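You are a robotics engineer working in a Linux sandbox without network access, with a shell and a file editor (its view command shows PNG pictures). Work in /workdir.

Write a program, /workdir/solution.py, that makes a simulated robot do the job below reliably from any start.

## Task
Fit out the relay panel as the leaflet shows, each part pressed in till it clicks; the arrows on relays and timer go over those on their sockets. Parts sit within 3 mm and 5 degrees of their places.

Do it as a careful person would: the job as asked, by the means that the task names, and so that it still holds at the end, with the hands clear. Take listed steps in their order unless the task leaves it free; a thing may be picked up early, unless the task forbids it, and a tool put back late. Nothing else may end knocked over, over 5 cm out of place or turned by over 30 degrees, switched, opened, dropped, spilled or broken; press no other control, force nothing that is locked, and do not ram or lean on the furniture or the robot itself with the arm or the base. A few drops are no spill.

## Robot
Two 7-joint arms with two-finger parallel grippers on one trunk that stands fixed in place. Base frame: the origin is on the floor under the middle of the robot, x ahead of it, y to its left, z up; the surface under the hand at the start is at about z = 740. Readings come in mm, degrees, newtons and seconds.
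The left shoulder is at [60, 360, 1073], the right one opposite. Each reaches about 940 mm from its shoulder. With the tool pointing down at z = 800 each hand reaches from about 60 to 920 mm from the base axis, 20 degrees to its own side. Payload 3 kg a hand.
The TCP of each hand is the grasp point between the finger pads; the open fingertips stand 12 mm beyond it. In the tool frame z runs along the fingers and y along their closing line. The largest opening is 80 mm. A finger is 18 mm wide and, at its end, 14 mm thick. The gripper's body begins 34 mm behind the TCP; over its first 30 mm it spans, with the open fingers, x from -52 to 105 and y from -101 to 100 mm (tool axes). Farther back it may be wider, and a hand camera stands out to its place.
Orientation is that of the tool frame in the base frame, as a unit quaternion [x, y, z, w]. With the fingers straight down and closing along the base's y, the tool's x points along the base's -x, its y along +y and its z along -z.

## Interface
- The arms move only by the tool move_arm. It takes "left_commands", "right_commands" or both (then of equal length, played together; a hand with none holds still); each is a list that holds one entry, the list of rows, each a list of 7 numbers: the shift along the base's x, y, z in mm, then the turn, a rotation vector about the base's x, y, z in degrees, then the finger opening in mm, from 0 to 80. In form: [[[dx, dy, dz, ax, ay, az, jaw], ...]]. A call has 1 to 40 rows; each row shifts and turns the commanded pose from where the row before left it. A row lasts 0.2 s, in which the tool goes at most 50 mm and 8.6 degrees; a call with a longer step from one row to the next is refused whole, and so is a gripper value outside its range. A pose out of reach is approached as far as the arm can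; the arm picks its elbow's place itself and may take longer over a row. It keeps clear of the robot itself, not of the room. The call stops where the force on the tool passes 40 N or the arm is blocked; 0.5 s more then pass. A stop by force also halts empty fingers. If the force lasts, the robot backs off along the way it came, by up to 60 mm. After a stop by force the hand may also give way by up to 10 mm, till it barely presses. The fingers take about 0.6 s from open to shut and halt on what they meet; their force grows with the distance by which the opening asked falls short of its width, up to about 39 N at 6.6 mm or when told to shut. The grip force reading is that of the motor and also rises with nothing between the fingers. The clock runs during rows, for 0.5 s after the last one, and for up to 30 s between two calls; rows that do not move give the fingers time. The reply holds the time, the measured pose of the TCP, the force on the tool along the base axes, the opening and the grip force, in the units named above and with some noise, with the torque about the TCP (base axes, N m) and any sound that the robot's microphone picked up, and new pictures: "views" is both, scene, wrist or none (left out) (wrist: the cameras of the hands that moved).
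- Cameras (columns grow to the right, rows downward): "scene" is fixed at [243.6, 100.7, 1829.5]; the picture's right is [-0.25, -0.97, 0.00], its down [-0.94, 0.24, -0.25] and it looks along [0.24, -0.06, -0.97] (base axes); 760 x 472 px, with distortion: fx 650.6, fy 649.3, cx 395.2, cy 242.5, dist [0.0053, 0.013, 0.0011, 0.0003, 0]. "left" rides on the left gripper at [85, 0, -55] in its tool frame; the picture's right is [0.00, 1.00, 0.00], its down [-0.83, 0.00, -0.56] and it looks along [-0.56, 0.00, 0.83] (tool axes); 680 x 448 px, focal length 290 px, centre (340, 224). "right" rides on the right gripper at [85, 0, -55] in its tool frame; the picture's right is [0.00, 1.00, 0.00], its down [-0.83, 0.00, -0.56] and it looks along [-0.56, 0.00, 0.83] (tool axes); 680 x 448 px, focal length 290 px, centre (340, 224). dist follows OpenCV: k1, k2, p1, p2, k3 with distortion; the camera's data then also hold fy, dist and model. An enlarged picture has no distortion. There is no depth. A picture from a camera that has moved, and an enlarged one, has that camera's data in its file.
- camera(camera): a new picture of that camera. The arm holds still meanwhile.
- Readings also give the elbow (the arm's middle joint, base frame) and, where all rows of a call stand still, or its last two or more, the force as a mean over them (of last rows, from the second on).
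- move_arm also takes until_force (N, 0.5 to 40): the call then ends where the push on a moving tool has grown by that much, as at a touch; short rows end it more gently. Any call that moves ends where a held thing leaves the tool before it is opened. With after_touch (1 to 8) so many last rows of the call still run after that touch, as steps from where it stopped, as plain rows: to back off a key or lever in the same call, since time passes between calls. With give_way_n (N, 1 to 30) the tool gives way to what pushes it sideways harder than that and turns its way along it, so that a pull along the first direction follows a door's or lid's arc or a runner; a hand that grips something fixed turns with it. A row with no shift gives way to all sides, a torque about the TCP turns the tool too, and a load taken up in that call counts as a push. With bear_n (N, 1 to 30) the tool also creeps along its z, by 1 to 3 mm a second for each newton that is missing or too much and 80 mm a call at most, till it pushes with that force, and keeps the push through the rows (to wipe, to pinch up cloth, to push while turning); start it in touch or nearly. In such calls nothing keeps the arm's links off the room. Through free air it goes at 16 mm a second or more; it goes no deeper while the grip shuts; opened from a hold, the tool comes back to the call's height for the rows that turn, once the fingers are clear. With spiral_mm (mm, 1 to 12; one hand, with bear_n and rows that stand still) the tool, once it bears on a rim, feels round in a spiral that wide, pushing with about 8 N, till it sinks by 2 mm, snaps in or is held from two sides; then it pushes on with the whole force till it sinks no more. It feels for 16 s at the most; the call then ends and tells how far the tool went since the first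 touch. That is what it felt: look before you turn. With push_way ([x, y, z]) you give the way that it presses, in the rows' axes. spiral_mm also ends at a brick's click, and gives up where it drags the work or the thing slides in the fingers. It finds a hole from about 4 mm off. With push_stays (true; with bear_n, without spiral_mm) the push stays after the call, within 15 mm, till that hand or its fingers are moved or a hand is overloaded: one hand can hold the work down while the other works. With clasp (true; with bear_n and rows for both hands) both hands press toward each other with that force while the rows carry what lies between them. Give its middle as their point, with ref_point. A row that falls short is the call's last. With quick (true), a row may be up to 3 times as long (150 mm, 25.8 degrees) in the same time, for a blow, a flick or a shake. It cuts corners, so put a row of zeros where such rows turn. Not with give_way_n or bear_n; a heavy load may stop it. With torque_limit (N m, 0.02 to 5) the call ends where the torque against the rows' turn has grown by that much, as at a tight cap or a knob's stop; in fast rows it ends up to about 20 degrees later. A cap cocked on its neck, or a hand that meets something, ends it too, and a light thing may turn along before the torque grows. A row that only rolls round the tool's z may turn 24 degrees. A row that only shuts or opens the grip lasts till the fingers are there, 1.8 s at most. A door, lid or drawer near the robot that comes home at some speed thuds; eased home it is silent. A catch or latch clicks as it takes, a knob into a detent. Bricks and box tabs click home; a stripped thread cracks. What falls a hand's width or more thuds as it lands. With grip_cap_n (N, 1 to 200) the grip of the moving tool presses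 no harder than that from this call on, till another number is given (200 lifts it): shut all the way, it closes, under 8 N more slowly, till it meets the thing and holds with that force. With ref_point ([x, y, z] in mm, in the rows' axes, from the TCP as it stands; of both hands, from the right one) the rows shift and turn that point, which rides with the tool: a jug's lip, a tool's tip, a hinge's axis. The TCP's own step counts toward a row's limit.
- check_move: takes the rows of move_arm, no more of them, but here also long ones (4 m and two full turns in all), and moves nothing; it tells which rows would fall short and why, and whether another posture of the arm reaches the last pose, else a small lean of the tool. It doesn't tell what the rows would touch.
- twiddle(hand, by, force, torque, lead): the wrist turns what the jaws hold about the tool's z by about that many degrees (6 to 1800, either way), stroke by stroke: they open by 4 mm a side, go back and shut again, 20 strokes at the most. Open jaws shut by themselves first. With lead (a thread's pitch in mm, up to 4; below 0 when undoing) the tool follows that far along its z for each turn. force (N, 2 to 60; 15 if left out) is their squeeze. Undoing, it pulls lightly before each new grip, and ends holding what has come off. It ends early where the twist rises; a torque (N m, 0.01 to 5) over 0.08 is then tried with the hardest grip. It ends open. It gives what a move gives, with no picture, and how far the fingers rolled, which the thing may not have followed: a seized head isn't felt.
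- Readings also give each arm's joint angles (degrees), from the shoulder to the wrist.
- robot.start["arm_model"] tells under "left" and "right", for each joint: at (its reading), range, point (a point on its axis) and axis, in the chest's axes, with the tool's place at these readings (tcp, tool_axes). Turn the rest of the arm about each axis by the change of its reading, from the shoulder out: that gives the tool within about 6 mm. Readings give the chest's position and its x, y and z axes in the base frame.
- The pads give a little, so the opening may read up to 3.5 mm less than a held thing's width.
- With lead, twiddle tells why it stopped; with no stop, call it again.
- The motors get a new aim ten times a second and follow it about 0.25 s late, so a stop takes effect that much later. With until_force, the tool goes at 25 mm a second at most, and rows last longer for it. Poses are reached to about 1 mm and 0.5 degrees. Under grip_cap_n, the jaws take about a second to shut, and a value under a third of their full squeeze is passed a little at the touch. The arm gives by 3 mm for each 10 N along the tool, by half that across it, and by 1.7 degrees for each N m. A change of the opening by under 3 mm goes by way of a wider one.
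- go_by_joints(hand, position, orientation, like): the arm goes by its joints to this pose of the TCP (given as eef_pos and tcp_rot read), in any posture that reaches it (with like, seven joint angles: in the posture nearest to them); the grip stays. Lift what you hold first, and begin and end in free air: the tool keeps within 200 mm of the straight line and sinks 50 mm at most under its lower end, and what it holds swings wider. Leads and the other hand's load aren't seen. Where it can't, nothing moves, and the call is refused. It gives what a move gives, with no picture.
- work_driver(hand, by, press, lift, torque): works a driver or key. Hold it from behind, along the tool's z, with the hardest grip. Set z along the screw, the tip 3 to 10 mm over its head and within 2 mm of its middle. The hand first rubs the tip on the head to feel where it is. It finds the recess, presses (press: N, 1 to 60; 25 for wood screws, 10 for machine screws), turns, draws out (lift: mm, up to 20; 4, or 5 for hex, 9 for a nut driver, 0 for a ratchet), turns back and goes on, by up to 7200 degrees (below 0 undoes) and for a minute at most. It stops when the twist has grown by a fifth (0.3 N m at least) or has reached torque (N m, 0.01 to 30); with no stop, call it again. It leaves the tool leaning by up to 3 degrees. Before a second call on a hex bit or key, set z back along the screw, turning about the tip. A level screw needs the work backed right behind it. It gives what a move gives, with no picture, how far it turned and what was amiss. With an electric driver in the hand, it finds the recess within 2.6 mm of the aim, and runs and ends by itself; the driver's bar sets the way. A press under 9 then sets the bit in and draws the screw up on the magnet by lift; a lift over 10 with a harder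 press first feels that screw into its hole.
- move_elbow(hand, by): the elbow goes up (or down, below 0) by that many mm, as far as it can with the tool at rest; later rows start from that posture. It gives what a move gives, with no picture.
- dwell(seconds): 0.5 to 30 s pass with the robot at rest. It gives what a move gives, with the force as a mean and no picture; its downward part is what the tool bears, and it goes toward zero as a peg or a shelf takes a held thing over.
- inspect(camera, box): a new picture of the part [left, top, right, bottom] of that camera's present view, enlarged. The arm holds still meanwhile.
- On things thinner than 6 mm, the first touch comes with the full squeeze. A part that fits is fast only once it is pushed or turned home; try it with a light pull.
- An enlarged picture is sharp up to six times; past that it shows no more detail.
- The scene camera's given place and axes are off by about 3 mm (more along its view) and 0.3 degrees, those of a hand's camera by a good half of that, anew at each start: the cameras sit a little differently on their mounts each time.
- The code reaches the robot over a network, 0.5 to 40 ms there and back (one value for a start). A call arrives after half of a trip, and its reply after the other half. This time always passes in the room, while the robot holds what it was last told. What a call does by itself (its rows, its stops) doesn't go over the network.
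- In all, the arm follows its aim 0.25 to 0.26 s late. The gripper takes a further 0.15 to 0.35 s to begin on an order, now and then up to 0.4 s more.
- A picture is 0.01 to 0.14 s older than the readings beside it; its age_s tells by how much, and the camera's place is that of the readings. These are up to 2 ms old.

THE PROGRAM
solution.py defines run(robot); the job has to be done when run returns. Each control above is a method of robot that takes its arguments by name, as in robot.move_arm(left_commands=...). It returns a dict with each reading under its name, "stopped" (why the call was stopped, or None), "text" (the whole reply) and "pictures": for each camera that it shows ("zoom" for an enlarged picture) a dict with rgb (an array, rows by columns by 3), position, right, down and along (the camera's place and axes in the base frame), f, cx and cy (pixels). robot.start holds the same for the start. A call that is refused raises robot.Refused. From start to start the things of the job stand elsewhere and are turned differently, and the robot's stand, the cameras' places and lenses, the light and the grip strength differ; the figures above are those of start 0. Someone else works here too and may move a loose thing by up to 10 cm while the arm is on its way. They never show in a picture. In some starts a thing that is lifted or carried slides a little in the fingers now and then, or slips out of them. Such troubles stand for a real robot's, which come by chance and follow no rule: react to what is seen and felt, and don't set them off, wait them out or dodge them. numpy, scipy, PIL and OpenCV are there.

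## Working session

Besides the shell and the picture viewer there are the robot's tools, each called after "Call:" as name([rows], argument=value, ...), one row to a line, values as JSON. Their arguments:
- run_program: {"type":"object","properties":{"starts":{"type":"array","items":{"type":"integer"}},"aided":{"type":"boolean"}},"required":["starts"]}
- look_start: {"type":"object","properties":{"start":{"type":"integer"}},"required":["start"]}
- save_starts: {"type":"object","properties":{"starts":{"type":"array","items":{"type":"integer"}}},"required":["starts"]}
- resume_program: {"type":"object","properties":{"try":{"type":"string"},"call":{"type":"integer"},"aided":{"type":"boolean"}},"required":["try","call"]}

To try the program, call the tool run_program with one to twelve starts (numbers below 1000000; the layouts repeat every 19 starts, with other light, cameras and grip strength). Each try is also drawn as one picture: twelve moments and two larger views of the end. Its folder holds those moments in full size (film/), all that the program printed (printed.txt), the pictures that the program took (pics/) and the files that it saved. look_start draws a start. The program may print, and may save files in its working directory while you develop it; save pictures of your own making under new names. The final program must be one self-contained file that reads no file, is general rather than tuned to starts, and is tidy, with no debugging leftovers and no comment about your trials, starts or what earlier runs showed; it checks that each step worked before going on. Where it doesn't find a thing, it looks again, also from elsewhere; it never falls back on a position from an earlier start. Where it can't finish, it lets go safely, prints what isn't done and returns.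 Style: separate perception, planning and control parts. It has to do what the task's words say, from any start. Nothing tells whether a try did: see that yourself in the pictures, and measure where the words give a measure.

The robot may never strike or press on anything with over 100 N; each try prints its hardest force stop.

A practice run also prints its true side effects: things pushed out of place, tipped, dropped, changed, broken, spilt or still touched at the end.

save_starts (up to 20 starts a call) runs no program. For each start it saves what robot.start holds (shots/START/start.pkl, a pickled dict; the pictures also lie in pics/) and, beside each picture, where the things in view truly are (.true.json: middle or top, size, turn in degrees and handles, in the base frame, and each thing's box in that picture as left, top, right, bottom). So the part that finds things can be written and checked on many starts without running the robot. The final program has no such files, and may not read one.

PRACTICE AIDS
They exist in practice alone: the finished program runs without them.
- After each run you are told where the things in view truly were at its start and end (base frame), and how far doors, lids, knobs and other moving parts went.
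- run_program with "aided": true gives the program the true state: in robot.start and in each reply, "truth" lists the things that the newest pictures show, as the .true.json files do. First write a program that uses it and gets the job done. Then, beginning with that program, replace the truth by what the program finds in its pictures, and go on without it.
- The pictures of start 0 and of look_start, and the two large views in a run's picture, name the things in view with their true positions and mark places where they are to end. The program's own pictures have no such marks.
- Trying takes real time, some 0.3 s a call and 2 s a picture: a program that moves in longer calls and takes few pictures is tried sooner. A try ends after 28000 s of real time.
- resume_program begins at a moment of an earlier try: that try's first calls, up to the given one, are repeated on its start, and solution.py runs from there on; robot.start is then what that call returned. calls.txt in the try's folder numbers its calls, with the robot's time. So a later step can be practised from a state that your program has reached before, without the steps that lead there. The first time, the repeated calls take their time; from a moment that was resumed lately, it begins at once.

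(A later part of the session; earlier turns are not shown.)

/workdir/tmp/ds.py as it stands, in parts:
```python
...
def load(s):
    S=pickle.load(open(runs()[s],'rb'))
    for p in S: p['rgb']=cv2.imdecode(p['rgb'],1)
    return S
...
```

Call:
run_program(starts=[21,27], aided=true)

```text
start 21: the program ran to its end; ended at 833 s after 587 calls; force stops 0; side effects: none; picture: runs/011_start21/film.png
truly, at the start (base frame, mm): relay panel middle [654.0, 90.0, 759.0], turned -90.0 degrees; cartridge fuse middle [465.0, 203.0, 747.0], turned -57.0 degrees; cartridge fuse middle [540.0, 110.0, 747.0], turned 174.0 degrees; cartridge fuse middle [732.0, 455.0, 757.0], turned -137.0 degrees; fuse cover middle [575.0, 338.0, 775.0], turned 100.0 degrees; amber relay middle [488.0, -313.0, 771.0], turned -139.0 degrees; amber relay middle [769.0, 62.0, 771.0], turned -93.0 degrees; amber relay middle [476.0, 54.0, 771.0], turned 7.0 degrees; blue timer middle [768.0, -76.0, 774.0], turned -149.0 degrees; green terminal plug middle [711.0, -257.0, 764.0], turned -112.0 degrees; orange terminal plug middle [570.0, -269.0, 764.0], turned -163.0 degrees; relay board middle [606.0, -194.0, 752.0], turned -86.0 degrees; fuse board middle [645.0, 387.0, 750.0], turned -88.0 degrees
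truly, at the end (base frame, mm): relay panel middle [653.0, 90.0, 759.0], turned -90.0 degrees; cartridge fuse middle [686.0, 186.0, 773.0], turned -90.0 degrees; cartridge fuse middle [620.0, 186.0, 773.0], turned 90.0 degrees; cartridge fuse middle [653.0, 186.0, 773.0], turned -90.0 degrees; fuse cover middle [653.0, 186.0, 779.0], turned 90.0 degrees; amber relay middle [488.0, -313.0, 771.0], turned -139.0 degrees; amber relay middle [687.0, 37.0, 787.0], turned -90.0 degrees; amber relay middle [687.0, 101.0, 787.0], turned -89.0 degrees; blue timer middle [768.0, -76.0, 774.0], turned -149.0 degrees; green terminal plug middle [711.0, -257.0, 764.0], turned -112.0 degrees; orange terminal plug middle [570.0, -269.0, 764.0], turned -163.0 degrees; relay board middle [606.0, -194.0, 752.0], turned -86.0 degrees; fuse board middle [645.0, 387.0, 750.0], turned -88.0 degrees
#124 back fuse: the fuse is not seen in the fingers
#164 back fuse: the fuse is not seen in the fingers
#212 back fuse: the fuse is not seen in the fingers
#511 relay K3: the fingers met something above the relay
#522 relay K3: the hand was stopped on its way
#532 relay K3: the hand was stopped on its way
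#536 relay K3: the hand was stopped on its way
#540 relay K3: the hand was stopped on its way
#549 relay K3: the hand was stopped on its way
#553 relay K3: the hand was stopped on its way
#557 relay K3: the hand was stopped on its way
#561 relay K3: the hand was stopped on its way
#570 relay K3: the hand was stopped on its way
#574 relay K3: the hand was stopped on its way
#578 relay K3: the hand was stopped on its way
#582 relay K3: the hand was stopped on its way
#586 relay K3: the hand was stopped on its way
#586 Given up: the relay K3 could not be fitted
#587 Given up: the hand was stopped on its way
#587 Not done: relay K3, timer, green plug X1, orange plug X2
real 643 cpu 149

start 27: the program ran to its end; ended at 693 s after 413 calls; force stops 0; side effects: none; picture: runs/011_start27/film.png
truly, at the start (base frame, mm): relay panel middle [607.0, 48.0, 759.0], turned -89.0 degrees; cartridge fuse middle [727.0, 102.0, 747.0], turned 12.0 degrees; cartridge fuse middle [654.0, 376.0, 757.0], turned -65.0 degrees; cartridge fuse middle [500.0, 250.0, 757.0], turned 125.0 degrees; fuse cover middle [463.0, 414.0, 773.0], turned -95.0 degrees; amber relay middle [590.0, -327.0, 781.0], turned 4.0 degrees; amber relay middle [462.0, -62.0, 771.0], turned 10.0 degrees; amber relay middle [490.0, -8.0, 771.0], turned -69.0 degrees; blue timer middle [422.0, -202.0, 774.0], turned -177.0 degrees; green terminal plug middle [694.0, -289.0, 764.0], turned 114.0 degrees; orange terminal plug middle [413.0, -28.0, 755.0], turned 138.0 degrees; fuse board middle [580.0, 341.0, 750.0], turned -87.0 degrees; relay board middle [608.0, -260.0, 752.0], turned -104.0 degrees
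truly, at the end (base frame, mm): relay panel middle [607.0, 48.0, 759.0], turned -89.0 degrees; cartridge fuse middle [605.0, 144.0, 773.0], turned 91.0 degrees; cartridge fuse middle [638.0, 145.0, 779.0], turned -89.0 degrees; cartridge fuse middle [500.0, 250.0, 757.0], turned 125.0 degrees; fuse cover middle [463.0, 414.0, 773.0], turned -95.0 degrees; amber relay middle [590.0, -327.0, 781.0], turned 4.0 degrees; amber relay middle [462.0, -62.0, 771.0], turned 10.0 degrees; amber relay middle [490.0, -8.0, 771.0], turned -69.0 degrees; blue timer middle [422.0, -202.0, 774.0], turned -177.0 degrees; green terminal plug middle [694.0, -289.0, 764.0], turned 114.0 degrees; orange terminal plug middle [413.0, -28.0, 755.0], turned 138.0 degrees; fuse board middle [580.0, 341.0, 750.0], turned -87.0 degrees; relay board middle [608.0, -260.0, 752.0], turned -104.0 degrees
#126 back fuse: no place is seen for the fuse
#150 back fuse: something has been moved
#171 back fuse: something has been moved
#192 back fuse: something has been moved
#213 back fuse: something has been moved
#234 back fuse: something has been moved
#255 back fuse: something has been moved
#276 back fuse: something has been moved
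#297 back fuse: something has been moved
#318 back fuse: something has been moved
#339 back fuse: something has been moved
#360 back fuse: something has been moved
#381 back fuse: something has been moved
#402 back fuse: something has been moved
#412 Given up: the back fuse could not be fitted
#413 Not done: back fuse, front fuse, fuse cover, relay K1, relay K2, relay K3, timer, green plug X1, orange plug X2
real 559 cpu 179
```

```bash
cd /workdir && cut -c1-230 runs/011_start21/log.txt | grep -v "inspect\|camera" | sed -n '14,200p' | grep -v "uf0 .*w80" | head -130
```

```text
< find S(leaflet@[980.6, 106.1, 740.0]y-69.1t0.0 c0.77 e0.71)  [0.6s]
< find S(panel@[652.4, 88.1, 740.0]y-90.2t0.0 c0.66 e0.69)  [1.3s]
< find S(relay board@[603.2, -197.0, 740.0]y-86.0t0.0 c0.87 e0.76) S(fuse board@[645.4, 385.4, 740.0]y-87.9t0.0 c0.66 e0.66)  [4.5s]
< find S(fuse cover@[574.8, 337.0, 775.8]y100.3t0.0 c0.77 e0.71)  [1.0s]
< find S(timer@[766.7, -78.2, 773.3]y-149.7t0.0 c0.77 e0.75)  [3.8s]
< find S(relay@[767.0, 59.2, 769.5]y-93.9t0.0 c0.59 e0.71) S(relay@[485.0, -316.2, 771.8]y-138.5t0.0 c0.69 e0.84) S(relay@[474.6, 51.6, 770.0]y8.4t0.0 c0.60 e0.74)  [8.6s]
< find S(green plug@[708.7, -259.8, 769.5]y-110.2t168.9 c0.69 e0.77)  [3.8s]
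< find S(orange plug@[567.9, -272.7, 765.7]y-162.1t0.0 c0.61 e0.74)  [3.7s]
< find S(fuse@[538.7, 109.6, 746.5]y173.5t0.0 c0.60 e0.69) S(fuse@[463.4, 201.0, 746.2]y-57.3t0.0 c0.65 e0.74) S(fuse@[731.0, 453.4, 758.8]y-137.2t0.0 c0.53 e0.85)  [2.8s]
< update None leaflet@[980.6, 106.1, 740.0]y-69.1t0.0 | panel@[652.4, 88.1, 740.0]y-90.2t0.0 | relay board@[603.2, -197.0, 740.0]y-86.0t0.0 | fuse board@[645.4, 385.4, 740.0]y-87.9t0.0 | fuse cover@[574.8, 337.0, 775.8]y100.3t0.0 
> calibrate
< fit_mount ([1.5, 0.7, -0.0]y0.2t0.3, [652.5, 90.3, 740.0]y-90.1t0.0, 0.78)  [0.6s]
> calibrate
#34 t85 l n13 d[223.6, -327.0, -173.6] uf0 -> [624.6, 62.5, 924.3] F[0.4, -0.6, -0.2] w79.8 
#36 t89 l n15 d[63.3, 11.7, -41.1] uf0 -> [686.8, 74.0, 883.2] F[-0.1, 0.0, 0.5] w79.8 
#38 t91 l n8 d[-125.7, 57.9, 69.7] uf0 -> [561.4, 133.7, 952.6] F[-0.8, -0.4, 0.4] w79.8 
#40 t95 l n15 d[96.1, -24.0, -58.6] uf0 -> [658.6, 107.9, 894.2] F[-0.7, -1.0, 0.4] w79.8 
#42 t98 l n11 d[32.5, -6.9, 29.8] uf0 -> [690.2, 100.9, 923.6] F[-0.8, 0.2, -0.5] w79.8 
< fit_mount ([0.2, -1.3, 0.7]y-0.2t0.3, [653.7, 90.7, 740.0]y-89.9t0.0, 0.78)  [0.6s]
> fill middle fuse
> choose middle fuse
#44 check_move 
> study fuse@[731.0, 453.4, 758.8]y-137.2t0.0
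#45 t106 l n25 d[20.7, 460.7, -19.8] uf0 -> [710.9, 560.0, 903.4] F[0.3, 0.7, -0.4] w79.8 
#47 t108 l n8 d[30.3, -216.3, 0.4] uf0 -> [741.7, 343.4, 903.2] F[-0.4, 0.1, -0.5] w79.8 
#49 t110 l n6 d[33.9, 116.2, 0.6] uf0 -> [776.5, 460.7, 904.4] F[-0.4, -0.2, 0.0] w79.8 
< study S(fuse@[731.4, 455.3, 757.6]y-137.3t0.0 c0.77 e0.95)  [7.2s]
#51 check_move 
< choose Move(fuse@[731.4, 455.3, 757.6]y-137.3t0.0 left grasp[0.0, 0.0, 6.5] lean0.0 w13.7 gap8.0 rel8.0 -> [653.5, 186.7, 773.0]y-89.9t0.0 middle fuse c0.0)  [11.4s]
> pick Move(fuse@[731.4, 455.3, 757.6]y-137.3t0.0 left grasp[0.0, 0.0, 6.5] lean0.0 w13.7 gap8.0 rel8.0 -> [653.5, 186.7, 773.0]y-89.9t0.0 middle fuse c0.0)
#52 t117 l n21 d[-45.1, -5.4, -98.3] uf0 -> [730.1, 454.5, 806.5] F[0.3, -0.6, 0.8] w79.8 
#53 t119 l n3 d[0.0, 0.0, 0.0] uf0 -> [730.1, 454.7, 806.4] F[0.4, 0.3, 0.6] w29.4 
< hover S(fuse@[732.1, 455.9, 757.6]y-137.4t0.0 c0.60 e0.85) from [731.4, 455.3, 757.6]y-137.3t0.0
< disturbed False  [0.0s]
#55 t120 l n2 d[2.0, 1.2, -0.3] uf5 -> [732.5, 455.4, 806.6] F[0.6, -0.5, 0.4] w29.4 
#56 t120 l n1 d[-0.4, 0.5, -0.5] uf5 -> [731.5, 456.0, 805.6] F[-0.2, -0.5, 0.6] w29.4 
#57 t121 l n1 d[0.6, -0.1, 0.5] uf5 -> [731.6, 456.2, 806.6] F[-1.4, 0.3, 0.0] w29.4 
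#58 t122 l n1 d[0.5, -0.3, -0.5] uf5 -> [733.3, 455.8, 805.3] F[0.1, 0.2, -1.4] w29.4 
#59 t122 l n1 d[-1.2, 0.1, 0.8] uf5 -> [731.6, 456.2, 806.3] F[0.4, -0.4, 0.6] w29.4 
#60 t125 l n8 d[0.5, -0.3, -28.2] uf5 -> [732.2, 456.6, 777.5] F[-0.2, -0.2, 0.6] w29.4 
#61 t125 l n1 d[-0.1, -0.7, 0.6] uf5 -> [732.8, 455.5, 778.7] F[-0.3, -0.8, -0.2] w29.4 
#62 t126 l n1 d[-0.7, 0.4, -0.6] uf5 -> [731.5, 456.2, 778.3] F[0.3, 0.3, 0.4] w29.4 
#63 t127 l n1 d[0.6, -0.3, -0.2] uf5 -> [732.5, 455.3, 777.3] F[-0.7, 0.0, -0.3] w29.4 
#64 t127 l n1 d[-0.4, 0.6, 0.8] uf5 -> [731.8, 456.2, 778.2] F[0.0, -0.3, -0.2] w29.4 
#65 t128 l n1 d[0.3, -0.3, -0.1] uf5 -> [731.9, 455.9, 778.3] F[0.0, -0.3, 0.5] w29.4 
#66 t130 l n8 d[0.2, 0.0, -14.2] uf5 -> [731.8, 455.5, 764.5] F[0.2, 0.1, 1.0] w29.4 
#67 t131 l n1 d[0.3, 0.4, -0.4] uf5 -> [732.7, 456.1, 763.7] F[0.8, 0.4, -0.2] w29.4 
#68 t132 l n1 d[-0.6, -0.2, 0.4] uf5 -> [732.8, 456.1, 764.9] F[0.1, 0.3, 0.1] w29.4 
#69 t132 l n1 d[-0.7, -0.2, -0.8] uf5 -> [731.7, 455.7, 763.8] F[-0.2, 0.0, -0.5] w29.4 
#70 t134 l n3 d[0.0, 0.0, 0.0] uf0 -> [731.7, 455.7, 763.7] F[-0.2, -0.2, 0.7] w13.3 
#71 t136 l n7 d[0.0, 0.0, 20.0] uf14 -> [730.6, 455.8, 783.3] F[1.5, 0.9, -1.0] w13.3 
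#72 t138 l n10 d[-77.2, -269.6, 37.8] uf0 -> [653.9, 186.3, 821.6] F[-0.5, -0.7, -0.5] w13.3 
< fit_in_hand S(fuse@[653.5, 187.6, 816.6]y-90.4t0.4 c0.23 e0.95) from [654.1, 186.8, 815.5]y-90.4t0.4 [0.0s]
< refit_panel True panel@[653.7, 91.4, 740.0]y-89.9t0.0 [0.2s]
> choose_for_held middle fuse
#75 check_move 
< choose_for_held Move(fuse@[653.5, 187.6, 816.6]y-90.4t0.4 left grasp[1.3, 0.5, 5.0] lean0.3 w13.7 gap0.0 rel8.0 -> [653.5, 187.4, 773.0]y-89.9t0.0 middle fuse c0.0)  [1.0s]
> press_in
#76 t140 l n1 d[0.0, -0.3, -1.6] uf5 -> [653.7, 186.0, 820.5] F[0.2, -0.4, -0.3] w13.3 
#77 t141 l n1 d[0.2, 0.0, -0.5] uf5 -> [653.9, 186.2, 819.4] F[0.9, -0.6, 0.1] w13.3 
#78 t143 l n8 d[0.0, -0.2, -30.9] uf4 -> [653.8, 186.2, 788.4] F[-0.1, -0.1, 0.1] w13.3 
< fit_in_hand S(fuse@[653.5, 187.7, 783.2]y-89.8t0.4 c0.23 e0.95) from [653.3, 187.6, 783.4]y-89.8t0.2 [0.0s]
< refit_panel True panel@[654.0, 91.6, 740.0]y-89.8t0.0 [0.1s]
#81 t144 l n1 d[0.1, -0.1, 0.3] uf5 -> [653.8, 186.4, 788.2] F[-0.8, -0.5, -0.7] w13.3 
#82 t145 l n1 d[0.1, -0.3, 0.5] uf5 -> [654.5, 185.6, 789.3] F[0.2, 0.7, 0.4] w13.3 
#83 t145 l n1 d[-0.6, 0.5, -0.6] uf5 -> [653.1, 185.7, 787.9] F[-0.2, 0.2, -1.7] w13.3 
#84 t146 l n1 d[0.8, 0.4, 0.8] uf5 -> [654.2, 186.7, 789.4] F[0.4, 0.0, -0.2] w13.3 
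#85 t147 l n1 d[-0.3, -0.6, -0.7] uf5 -> [653.6, 185.8, 789.2] F[0.9, -0.8, -0.2] w13.3 
#86 t151 l n21 d[0.0, 0.0, -16.8] uf14 -> [653.9, 185.7, 779.3] F[-0.7, 0.5, 0.9] w13.3 stopped in row 20 (left hand): the force on the tool changed by as much as was asked; the comma heard: snap
< press_in True  [10.0s]
#87 t152 l n1 d[0.0, 0.0, 0.2] uf0 -> [654.0, 185.7, 779.3] F[-3.0, -0.8, 0.6] w13.3 
> let_go
#88 t154 l n3 d[0.0, 0.0, 0.0] uf0 -> [654.5, 185.9, 779.5] F[0.1, 0.7, 0.3] w29.3 
#89 t156 l n11 d[0.0, 0.0, 42.0] uf6 -> [654.6, 186.2, 820.7] F[-0.3, -0.8, -0.8] w29.3 
> confirm fuse@[653.7, 187.2, 774.1]y-90.1t0.0 middle fuse
< in_slot False S(fuse@[653.6, 189.0, 775.9]y-89.6t0.0 c-0.16 e0.93) seat [653.6, 187.6, 773.0]y-89.8t0.0 [0.0s]
> study fuse@[653.7, 187.2, 774.1]y-90.1t0.0
#91 t158 l n3 d[0.0, 0.0, 0.0] uf0 -> [654.5, 186.1, 820.8] F[0.0, 0.1, -0.1] w79.9 
#92 t162 l n12 d[25.1, 108.1, 98.3] uf0 -> [679.3, 293.0, 919.2] F[-0.6, 0.2, -0.7] w79.9 
#94 t164 l n8 d[-61.2, -210.1, -0.1] uf0 -> [617.2, 84.6, 917.7] F[0.3, -1.1, 0.3] w79.9 
#96 t166 l n6 d[79.7, 90.0, 1.4] uf0 -> [696.9, 174.3, 920.8] F[-0.6, 0.0, -1.5] w79.9 
< study S(fuse@[653.3, 186.1, 773.8]y-89.8t0.0 c0.60 e0.96)  [7.9s]
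< in_slot True S(fuse@[653.3, 186.1, 773.8]y-89.8t0.0 c0.60 e0.96) seat [653.6, 187.6, 773.0]y-89.8t0.0 [0.0s]
PRINT middle fuse: home
> fill back fuse
> choose back fuse
#98 check_move 
> study fuse@[463.4, 201.0, 746.2]y-57.3t0.0
#99 t170 l n9 d[-197.9, 130.9, -29.6] uf0 -> [497.7, 305.0, 890.7] F[0.4, -0.4, -0.2] w79.9 
#101 t173 l n8 d[-79.3, -204.5, 0.5] uf0 -> [420.1, 100.2, 892.2] F[1.0, -0.3, 0.6] w79.9 
#103 t175 l n6 d[85.1, 84.3, -1.0] uf0 -> [505.3, 183.9, 891.9] F[-0.3, 0.4, -0.3] w79.9 
< study S(fuse@[464.3, 203.3, 747.7]y-57.1t0.0 c0.70 e0.94)  [6.6s]
#105 check_move 
< choose Move(fuse@[464.3, 203.3, 747.7]y-57.1t0.0 left grasp[0.0, 0.0, 10.0] lean0.0 w13.7 gap8.0 rel3.0 -> [686.6, 187.7, 773.0]y-89.8t0.0 back fuse c4.9)  [10.5s]
> pick Move(fuse@[464.3, 203.3, 747.7]y-57.1t0.0 left grasp[0.0, 0.0, 10.0] lean0.0 w13.7 gap8.0 rel3.0 -> [686.6, 187.7, 773.0]y-89.8t0.0 back fuse c4.9)
#106 t179 l n8 d[-41.0, 19.4, -92.2] uf0 -> [464.9, 204.2, 798.0] F[0.3, -0.6, -0.2] w79.9 
#107 t181 l n3 d[0.0, 0.0, 0.0] uf0 -> [465.0, 204.0, 798.9] F[0.6, 0.5, 0.2] w29.3 
< hover S(fuse@[464.2, 204.0, 747.7]y-57.0t0.0 c0.63 e0.86) from [464.3, 203.3, 747.7]y-57.1t0.0
< disturbed False  [0.1s]
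#109 t182 l n1 d[-0.8, -0.0, 0.8] uf5 -> [463.4, 204.1, 799.1] F[0.0, -0.1, -0.2] w29.3 
#110 t182 l n1 d[0.8, -0.1, 0.6] uf5 -> [464.6, 204.0, 800.1] F[-1.2, -1.2, 0.0] w29.3 
#111 t185 l n8 d[-0.4, -0.0, -28.4] uf5 -> [463.4, 203.9, 770.9] F[0.2, 0.2, -0.7] w29.3 
#112 t185 l n1 d[0.8, 0.1, 0.8] uf5 -> [464.2, 204.0, 772.2] F[-0.3, -0.1, -0.3] w29.3 
#113 t186 l n1 d[-0.0, -0.0, -0.5] uf5 -> [464.2, 204.0, 772.1] F[-0.1, -0.5, 0.0] w29.3 
#114 t187 l n1 d[-0.0, -0.0, -0.4] uf5 -> [463.6, 203.3, 771.2] F[-0.8, 0.0, -0.6] w29.3 
#115 t188 l n1 d[0.6, 0.7, 0.5] uf5 -> [465.0, 204.0, 771.9] F[0.5, -0.6, 0.5] w29.3 
#116 t188 l n1 d[-0.8, -0.0, -0.2] uf5 -> [463.9, 204.5, 771.6] F[-0.2, -0.1, 0.1] w29.3 
#117 t190 l n7 d[0.3, -0.5, -13.9] uf5 -> [463.5, 203.8, 757.9] F[0.7, 0.0, -0.1] w29.3 
#118 t191 l n1 d[0.7, 0.2, -0.2] uf5 -> [464.7, 203.8, 757.8] F[0.0, 0.2, 0.3] w29.3 
#119 t192 l n3 d[0.0, 0.0, 0.0] uf0 -> [464.8, 203.9, 757.3] F[-0.5, -0.6, 0.7] w13.0 
#120 t194 l n7 d[0.0, 0.0, 20.0] uf14 -> [465.3, 204.2, 778.3] F[0.1, -0.1, -0.6] w13.0 
#121 t196 l n4 d[0.0, 0.0, 20.0] uf0 -> [464.7, 204.0, 797.7] F[0.2, -0.1, -0.1] w13.0 
#122 t198 l n8 d[222.4, -16.8, 26.9] uf0 -> [687.1, 187.3, 824.2] F[-0.1, -0.1, 0.1] w13.0 
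< fit_in_hand S(fuse@[687.0, 188.2, 815.6]y-89.7t0.5 c0.13 e0.98) from [686.6, 187.7, 814.6]y-89.7t0.2 [0.1s]
PRINT back fuse: the fuse is not seen in the fingers
> empty_hand
> choose_for_held None
#125 check_move 
< choose_for_held Move(fuse@[464.3, 203.3, 747.7]y-57.1t0.0 left grasp[0.4, 0.5, 9.6] lean0.1 w13.7 gap0.0 rel8.0 -> [501.0, 207.0, 747.2]y-120.0t0.0 None c0.0)  [1.2s]
#126 t201 l n8 d[-185.9, 19.1, -25.4] uf0 -> [501.7, 206.3, 798.9] F[-0.1, -0.5, -1.2] w13.0 
> put_down
#127 t204 l n10 d[-0.5, 0.1, -38.1] uf4 -> [501.5, 206.2, 761.2] F[-0.9, 0.2, -1.2] w13.0 
#128 t206 l n13 d[-0.3, 0.2, -7.4] uf2 -> [502.0, 205.7, 757.2] F[-0.1, -0.1, -0.1] w13.0 stopped in row 10 (left hand): the force on the tool changed by as much as was asked; the comma
> let_go
#129 t207 l n3 d[0.0, 0.0, 0.0] uf0 -> [502.0, 205.7, 757.2] F[-0.6, -0.3, 0.0] w29.7 
#130 t210 l n11 d[0.0, 0.0, 42.0] uf6 -> [501.6, 206.6, 798.9] F[0.1, 0.3, 1.1] w29.7 
#131 t214 l n15 d[0.0, 0.0, 71.1] uf10 -> [501.3, 206.7, 868.6] F[0.0, -0.9, 0.0] w29.7 
> look_round [502.0, 205.7, 757.2]
#132 t216 l n3 d[0.0, 0.0, 0.0] uf0 -> [501.4, 206.6, 868.6] F[-0.8, -0.5, -0.4] w79.7 
#133 t220 l n18 d[41.4, 122.5, 116.3] uf0 -> [543.1, 328.9, 984.7] F[0.0, 0.8, -0.4] w79.7 
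```

```bash
cd /workdir && cut -c1-200 runs/011_start21/log.txt | awk '/fill front fuse/{f=1} f' | grep -v "inspect\|camera\|check_move\|uf5 .*[0-9] $\|uf0 .*w79\|uf0 .*w80\|^> " | head -100
```

```text
< study S(fuse@[539.2, 110.5, 748.0]y-5.5t0.0 c0.70 e0.95)  [6.4s]
< choose Move(fuse@[539.2, 110.5, 748.0]y-5.5t0.0 left grasp[0.0, 0.0, 6.5] lean0.0 w13.7 gap8.0 rel2.0 -> [620.6, 187.5, 773.0]y-89.9t0.0 front fuse c6.5)  [9.1s]
#301 t448 l n3 d[0.0, 0.0, 0.0] uf0 -> [538.9, 108.9, 796.3] F[-0.3, 1.3, 0.2] w29.5 
< hover S(fuse@[538.7, 110.6, 748.0]y-5.4t0.0 c0.63 e0.86) from [539.2, 110.5, 748.0]y-5.5t0.0
< disturbed False  [0.0s]
#312 t459 l n3 d[0.0, 0.0, 0.0] uf0 -> [538.6, 110.2, 754.8] F[0.1, -0.2, -0.2] w13.2 
#313 t461 l n7 d[0.0, 0.0, 20.0] uf14 -> [538.5, 110.9, 775.3] F[-0.1, 0.1, -0.3] w13.2 
#314 t462 l n4 d[0.0, 0.0, 20.0] uf0 -> [537.9, 110.2, 795.5] F[0.2, 0.3, 0.4] w13.2 
#315 t466 l n14 d[82.3, 77.4, 26.3] uf0 -> [620.7, 187.2, 822.2] F[0.2, -0.5, 0.0] w13.1 
< fit_in_hand S(fuse@[620.6, 187.2, 815.7]y-89.9t0.2 c0.20 e0.95) from [621.1, 187.1, 815.4]y-89.9t0.2 [0.1s]
< refit_panel True panel@[653.1, 91.2, 740.0]y-89.7t0.0 [0.2s]
< choose_for_held Move(fuse@[620.6, 187.2, 815.7]y-89.9t0.2 left grasp[-0.1, 0.1, 6.5] lean0.1 w13.7 gap0.0 rel3.0 -> [619.5, 187.0, 773.0]y-89.7t0.0 front fuse c3.5)  [1.0s]
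#322 t471 l n8 d[0.0, -0.2, -31.4] uf4 -> [619.3, 187.0, 790.4] F[0.2, -0.8, -0.4] w13.1 
< fit_in_hand S(fuse@[619.1, 187.5, 784.0]y-89.7t0.1 c0.28 e0.96) from [619.2, 187.0, 783.9]y-89.7t0.2 [0.1s]
< refit_panel True panel@[653.2, 91.8, 740.0]y-89.6t0.0 [0.2s]
#330 t480 l n20 d[0.0, 0.0, -15.8] uf14 -> [619.8, 186.9, 780.7] F[0.2, 0.6, 0.8] w13.1 stopped in row 20 (left hand): the force on the tool changed by as much as was asked; the comma heard: snap
< press_in True  [12.0s]
#331 t481 l n1 d[0.0, 0.0, 0.2] uf0 -> [619.8, 186.8, 780.7] F[2.9, -1.1, -0.6] w13.1 
#332 t482 l n3 d[0.0, 0.0, 0.0] uf0 -> [619.9, 187.4, 780.5] F[0.8, -0.3, -0.8] w20.1 
#333 t485 l n11 d[0.0, 0.0, 42.0] uf6 -> [619.5, 186.9, 823.6] F[-0.4, 0.2, -0.5] w20.1 
< in_slot False S(fuse@[620.0, 188.7, 776.1]y-89.3t0.0 c-0.18 e0.92) seat [619.6, 187.6, 773.0]y-89.6t0.0 [0.0s]
< study S(fuse@[619.5, 186.0, 773.9]y-89.7t0.0 c0.61 e0.97)  [7.5s]
< in_slot True S(fuse@[619.5, 186.0, 773.9]y-89.7t0.0 c0.61 e0.97) seat [619.6, 187.6, 773.0]y-89.6t0.0 [0.0s]
PRINT front fuse: home
< study S(fuse cover@[574.5, 338.4, 775.8]y-79.7t0.0 c0.83 e0.88)  [6.1s]
< choose Move(fuse cover@[574.5, 338.4, 775.8]y-79.7t0.0 left grasp[0.0, 0.0, 22.0] lean0.0 w13.6 gap8.0 rel8.0 -> [652.6, 187.8, 779.3]y-89.6t0.0 fuse cover c0.0)  [8.7s]
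#351 t511 l n3 d[0.0, 0.0, 0.0] uf0 -> [574.5, 337.0, 839.2] F[-0.9, 0.6, -0.7] w30.3 
< hover S(fuse cover@[575.0, 338.5, 775.8]y-79.6t0.0 c0.85 e0.80) from [574.5, 338.4, 775.8]y-79.7t0.0
< disturbed False  [0.0s]
#367 t525 l n3 d[0.0, 0.0, 0.0] uf0 -> [574.9, 339.0, 798.0] F[-0.2, 0.4, -0.2] w13.1 
#368 t527 l n7 d[0.0, 0.0, 20.0] uf14 -> [574.8, 339.7, 817.8] F[0.5, 0.1, -0.3] w13.1 
#369 t529 l n4 d[0.0, 0.0, 40.0] uf0 -> [574.9, 339.6, 857.6] F[0.3, -0.1, 0.1] w13.1 
#370 t531 l n7 d[77.7, -151.3, 0.2] uf0 -> [653.1, 187.7, 857.4] F[-0.4, -0.2, -0.1] w13.1 
#371 t532 l n4 d[-0.5, 0.6, -13.9] uf0 -> [652.2, 189.0, 844.1] F[-0.6, -0.2, 0.1] w13.1 
< fit_in_hand S(fuse cover@[653.0, 189.2, 822.4]y-89.9t0.5 c0.66 e0.89) from [652.1, 188.5, 821.9]y-89.9t0.2 [0.1s]
< refit_panel True panel@[654.0, 90.6, 740.0]y-89.7t0.0 [0.2s]
< choose_for_held Move(fuse cover@[653.0, 189.2, 822.4]y-89.9t0.5 left grasp[0.3, -1.0, 21.7] lean0.6 w13.6 gap0.0 rel8.0 -> [653.4, 186.6, 779.3]y-89.7t0.0 fuse cover c0.0)  [0.8s]
#380 t539 l n9 d[-0.5, 0.8, -32.2] uf4 -> [651.5, 186.7, 809.8] F[-0.2, -0.1, 0.3] w13.1 
< fit_in_hand S(fuse cover@[652.5, 187.1, 788.5]y-89.4t0.2 c0.63 e0.89) from [652.4, 187.0, 788.1]y-89.4t0.2 [0.0s]
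< refit_panel True panel@[654.0, 90.6, 740.0]y-89.7t0.0 [0.1s]
#388 t546 l n19 d[0.0, 0.0, -15.0] uf14 -> [652.9, 186.4, 801.0] F[1.1, -1.9, -1.0] w13.1 stopped in row 15 (left hand): the force on the tool changed by as much as was asked; the comma heard: snap
< press_in True  [11.7s]
#389 t547 l n1 d[0.0, 0.0, 0.0] uf0 -> [652.9, 186.4, 801.0] F[1.4, -1.0, -1.5] w13.1 
#390 t548 l n3 d[0.0, 0.0, 0.0] uf0 -> [652.6, 187.1, 801.1] F[-0.2, -0.6, -0.5] w29.3 
#391 t551 l n11 d[0.0, 0.0, 42.0] uf6 -> [652.1, 187.0, 843.7] F[0.2, -0.5, 0.8] w29.3 
< in_slot True S(fuse cover@[653.8, 186.7, 779.4]y-89.7t0.0 c0.20 e0.84) seat [653.4, 186.6, 779.3]y-89.7t0.0 [0.0s]
PRINT fuse cover: home
< study S(relay@[475.6, 54.7, 771.9]y7.5t0.0 c0.80 e0.92)  [8.9s]
< choose Move(relay@[475.6, 54.7, 771.9]y7.5t0.0 left grasp[0.0, 0.0, 21.5] lean0.0 w34.0 gap8.0 rel8.0 -> [687.9, 100.8, 787.0]y-89.7t0.0 relay K1 c0.0)  [12.6s]
#403 t570 l n3 d[0.0, 0.0, 0.0] uf0 -> [475.9, 53.5, 834.7] F[-0.2, -0.5, 0.3] w50.2 
< hover S(relay@[475.6, 55.5, 771.9]y7.5t0.0 c0.75 e0.93) from [475.6, 54.7, 771.9]y7.5t0.0
< disturbed False  [0.0s]
#416 t582 l n3 d[0.0, 0.0, 0.0] uf0 -> [475.3, 55.7, 793.8] F[-0.6, 0.2, 0.4] w33.5 
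#417 t584 l n7 d[0.0, 0.0, 20.0] uf14 -> [475.8, 56.6, 813.8] F[-0.1, 0.8, -1.4] w33.5 
#418 t586 l n4 d[0.0, 0.0, 20.0] uf0 -> [475.5, 56.9, 834.5] F[-0.6, -0.3, -0.9] w33.5 
#419 t589 l n15 d[212.7, 44.2, 16.4] uf0 -> [688.8, 101.6, 850.8] F[-0.8, 0.1, -0.9] w33.5 
< fit_in_hand S(relay@[687.7, 101.6, 829.2]y-89.7t0.9 c0.44 e0.97) from [688.6, 101.3, 828.9]y-89.7t0.2 [0.1s]
< refit_panel True panel@[653.3, 90.7, 740.0]y-89.6t0.0 [0.2s]
< choose_for_held Move(relay@[687.7, 101.6, 829.2]y-89.7t0.9 left grasp[0.0, 1.4, 21.6] lean0.6 w34.0 gap0.0 rel8.0 -> [687.2, 100.9, 787.0]y-89.6t0.0 relay K1 c0.0)  [1.0s]
#428 t596 l n7 d[0.1, -0.5, -25.2] uf4 -> [688.8, 100.2, 824.5] F[-1.0, 0.0, -0.7] w33.5 
< fit_in_hand S(relay@[687.2, 100.5, 802.5]y-89.6t0.2 c0.46 e0.96) from [687.3, 100.1, 802.9]y-89.6t0.2 [0.1s]
< refit_panel True panel@[653.7, 91.0, 740.0]y-89.7t0.0 [0.2s]
#436 t606 l n30 d[0.0, 0.0, -23.5] uf15 -> [688.7, 100.8, 809.0] F[0.2, 0.5, 0.4] w33.5 stopped in row 30 (left hand): the force on the tool changed by as much as was asked; the comma heard: snap
< press_in True  [14.1s]
#437 t607 l n1 d[0.0, 0.0, 0.1] uf0 -> [688.7, 100.8, 809.0] F[-0.1, 0.8, 0.3] w33.5 
#438 t609 l n3 d[0.0, 0.0, 0.0] uf0 -> [688.8, 100.9, 809.0] F[-0.6, -0.4, 0.8] w49.8 
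#439 t612 l n11 d[0.0, 0.0, 42.0] uf6 -> [689.3, 101.2, 849.6] F[-0.1, -0.4, -0.5] w49.8 
< in_slot True S(relay@[688.0, 101.0, 787.8]y-89.2t0.0 c0.83 e0.93) seat [687.7, 101.2, 787.0]y-89.7t0.0 [0.0s]
PRINT relay K1: home
< study S(relay@[768.3, 62.4, 771.7]y-92.5t0.0 c0.65 e0.87)  [8.8s]
< choose Move(relay@[768.3, 62.4, 771.7]y-92.5t0.0 left grasp[0.0, 0.0, 21.5] lean0.0 w34.0 gap8.0 rel8.0 -> [688.1, 37.2, 787.0]y-89.7t0.0 relay K2 c0.1)  [11.8s]
#452 t632 l n3 d[0.0, 0.0, 0.0] uf0 -> [768.2, 62.0, 835.3] F[-0.4, 0.3, 0.2] w49.5 
< hover S(relay@[768.7, 63.1, 771.7]y-92.6t0.0 c0.79 e0.91) from [768.3, 62.4, 771.7]y-92.5t0.0
< disturbed False  [0.1s]
#467 t646 l n3 d[0.0, 0.0, 0.0] uf0 -> [768.5, 63.0, 792.9] F[0.3, 0.0, 0.3] w33.5 
#468 t648 l n7 d[0.0, 0.0, 20.0] uf14 -> [769.3, 63.5, 813.4] F[0.2, -0.6, -0.2] w33.5 
#469 t649 l n4 d[0.0, 0.0, 20.0] uf0 -> [768.3, 63.2, 834.1] F[0.7, -0.2, -0.4] w33.5 
#470 t651 l n5 d[-80.5, -26.2, 16.1] uf0 -> [687.9, 36.7, 849.9] F[-0.5, 0.4, -1.3] w33.5 
< fit_in_hand S(relay@[687.8, 37.1, 828.9]y-89.4t1.1 c0.74 e0.94) from [688.1, 36.9, 828.7]y-89.4t0.1 [0.1s]
< refit_panel True panel@[652.8, 91.3, 740.0]y-89.6t0.0 [0.1s]
< choose_for_held Move(relay@[687.8, 37.1, 828.9]y-89.4t1.1 left grasp[-0.0, 0.2, 21.0] lean0.7 w34.0 gap0.0 rel8.0 -> [687.2, 37.6, 787.0]y-89.6t0.0 relay K2 c0.0)  [0.8s]
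#479 t657 l n7 d[0.2, 0.4, -24.8] uf4 -> [687.0, 38.0, 825.9] F[-0.3, 0.4, -0.6] w33.5 
< fit_in_hand S(relay@[687.1, 38.3, 805.1]y-89.4t0.2 c0.78 e0.94) from [686.8, 38.0, 804.9]y-89.4t0.0 [0.1s]
< refit_panel True panel@[652.9, 91.8, 740.0]y-89.6t0.0 [0.1s]
#487 t664 l n28 d[0.0, 0.0, -22.3] uf14 -> [687.4, 38.0, 819.6] F[0.2, 1.1, 0.6] w33.5 stopped in row 16 (left hand): the force on the tool changed by as much as was asked; the comma
#488 t670 l n25 d[0.0, 0.0, -19.7] uf21 -> [687.4, 37.4, 808.2] F[-4.2, 5.0, 16.0] w33.5  heard: snap
< press_in True  [17.1s]
#489 t671 l n1 d[0.0, 0.0, 4.0] uf0 -> [687.4, 37.4, 808.2] F[-0.9, 3.6, 6.3] w33.5 
#490 t672 l n3 d[0.0, 0.0, 0.0] uf0 -> [687.4, 37.4, 808.2] F[-0.5, -0.1, -0.1] w49.4 
#491 t675 l n11 d[0.0, 0.0, 42.0] uf6 -> [687.3, 37.7, 846.0] F[-0.5, 0.3, 0.1] w49.4 
< in_slot True S(relay@[687.3, 37.5, 786.8]y-89.9t0.0 c0.72 e0.89) seat [687.3, 38.0, 787.0]y-89.6t0.0 [0.0s]
PRINT relay K2: home
#493 t677 l n4 d[0.0, 0.0, 20.0] uf0 -> [687.9, 37.1, 865.0] F[-0.8, 0.9, 0.3] w49.4 
#494 t680 l n15 d[-287.9, 352.9, 235.0] uf0 -> [399.7, 390.2, 1099.3] F[0.1, 0.6, 0.2] w49.4 
< study S(relay@[486.3, -312.7, 772.0]y-139.2t0.0 c0.80 e0.91)  [7.5s]
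< choose Move(relay@[486.3, -312.7, 772.0]y-139.2t0.0 right grasp[0.0, 0.0, 21.5] lean0.0 w34.0 gap8.0 rel8.0 -> [618.9, 101.5, 787.0]y-89.6t0.0 relay K3 c0.0)  [11.9s]
#504 t696 r n3 d[0.0, 0.0, 0.0] uf0 -> [484.9, -313.0, 835.0] F[-0.3, 0.2, 0.2] w49.8 
< hover S(relay@[486.7, -312.9, 772.0]y-138.8t0.0 c0.77 e0.83) from [486.3, -312.7, 772.0]y-139.2t0.0
< disturbed False  [0.0s]
#511 t703 r n8 d[-0.3, -0.0, -14.1] uf5 -> [486.7, -313.0, 801.3] F[1.1, -0.2, -0.6] w49.8 stopped in row 5 (right hand): the arm was blocked; the commanded pose is now the measured one
```

```bash
cd /workdir && cut -c1-260 runs/011_start21/log.txt | awk '/^#494/{f=1} f' | grep "^#" | head -34; cat > tmp/rec.py <<'E'
import pickle,cv2,numpy as np
def rec(run):
    out=[]; f=open(f'/workdir/runs/{run}/rec.pkl','rb')
    while True:
        try: out.append(pickle.load(f))
        except Exception: return out
def pic(e):
    p=dict(list(e[2]['pictures'].values())[0]); p['rgb']=cv2.imdecode(p['rgb'],1); return p
E
python3 - <<'E'
exec(open('/workdir/tmp/rec.py').read())
R=rec('011_start21')
for i in(495,503,511,512,514,522): print(i,R[i][2]['right_joint angles'],R[i][2]['right_elbow'])
print(R[511][2]['text']); print(R[522][2]['text'])
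E
ls runs/011_start21/film
```

```text
#494 t680 l n15 d[-287.9, 352.9, 235.0] uf0 -> [399.7, 390.2, 1099.3] F[0.1, 0.6, 0.2] w49.4 
#495 check_move 
#496 t683 r n9 d[61.6, 197.6, -172.4] uf0 -> [463.4, -193.2, 926.3] F[0.3, 0.0, 0.5] w80.2 
#497 inspect 
#498 t686 r n8 d[30.3, -217.6, 0.8] uf0 -> [492.7, -411.7, 927.1] F[-0.5, 0.2, -0.4] w80.2 
#499 inspect 
#500 t688 r n6 d[35.4, 116.8, -0.0] uf0 -> [528.5, -294.4, 927.9] F[-0.8, 0.3, 0.0] w80.2 
#501 inspect 
#502 check_move 
#503 t694 r n18 d[-42.2, -18.3, -92.4] uf0 -> [484.9, -313.0, 835.0] F[-0.1, -0.2, 0.9] w80.2 
#504 t696 r n3 d[0.0, 0.0, 0.0] uf0 -> [484.9, -313.0, 835.0] F[-0.3, 0.2, 0.2] w49.8 
#505 camera 
#506 t697 r n1 d[1.8, 0.1, 0.5] uf5 -> [487.3, -312.2, 836.3] F[-0.8, 0.4, -0.2] w49.8 
#507 t697 r n1 d[-0.6, -0.7, -0.8] uf5 -> [486.8, -313.0, 835.1] F[-0.9, -0.5, 1.2] w49.8 
#508 t699 r n7 d[-0.1, 0.1, -27.6] uf5 -> [486.9, -313.4, 807.5] F[0.1, -0.2, 0.0] w49.8 
#509 t700 r n1 d[-0.2, 0.5, 0.0] uf5 -> [486.9, -313.0, 807.6] F[-0.5, -0.3, 0.4] w49.8 
#510 t701 r n1 d[-0.2, 0.1, -0.1] uf5 -> [487.0, -312.9, 807.6] F[0.5, 0.1, 0.2] w49.8 
#511 t703 r n8 d[-0.3, -0.0, -14.1] uf5 -> [486.7, -313.0, 801.3] F[1.1, -0.2, -0.6] w49.8 stopped in row 5 (right hand): the arm was blocked; the commanded pose is now the measured one
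#512 t706 r n14 d[0.0, 0.0, 68.7] uf10 -> [486.0, -312.9, 869.1] F[1.2, 0.2, 0.1] w49.8 
#513 t708 r n3 d[0.0, 0.0, 0.0] uf0 -> [486.0, -312.9, 869.1] F[0.0, 0.9, -0.3] w80.0 
#514 check_move 
#515 t715 r n19 d[-16.8, 108.9, 47.9] uf0 -> [469.8, -204.8, 917.6] F[-0.1, -0.7, 0.3] w80.0 
#516 inspect 
#517 t717 r n8 d[23.7, -217.8, -0.6] uf0 -> [492.5, -421.9, 916.7] F[0.3, 0.7, 0.5] w80.0 
#518 inspect 
#519 t719 r n6 d[38.5, 114.1, 0.3] uf0 -> [531.2, -308.0, 917.0] F[0.2, -0.7, 0.8] w80.0 
#520 inspect 
#521 check_move 
#522 t725 r n19 d[-45.0, -4.8, -81.6] uf0 -> [501.9, -310.3, 862.5] F[0.0, 0.4, 0.9] w80.0 stopped in row 14 (right hand): the arm was blocked (forearm on something outside); the command
#523 t726 r n2 d[0.0, 0.0, 7.5] uf10 -> [501.9, -311.2, 869.7] F[0.8, 0.1, -0.4] w80.0 
#524 check_move 
#525 t732 r n14 d[-32.8, 107.2, 47.2] uf0 -> [469.9, -204.1, 917.0] F[-0.2, -0.5, 0.1] w80.0 
#526 inspect 
#527 t735 r n8 d[23.5, -218.5, -0.1] uf0 -> [492.8, -421.4, 918.0] F[-0.1, 0.0, 0.0] w80.0 
00_0s.png
01_24s.png
02_95s.png
03_119s.png
04_151s.png
05_214s.png
06_266s.png
07_374s.png
08_462s.png
09_569s.png
10_779s.png
11_833s.pngTraceback (most recent call last):
  File "<stdin>", line 3, in <module>
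KeyError: 'right_joint angles'
```

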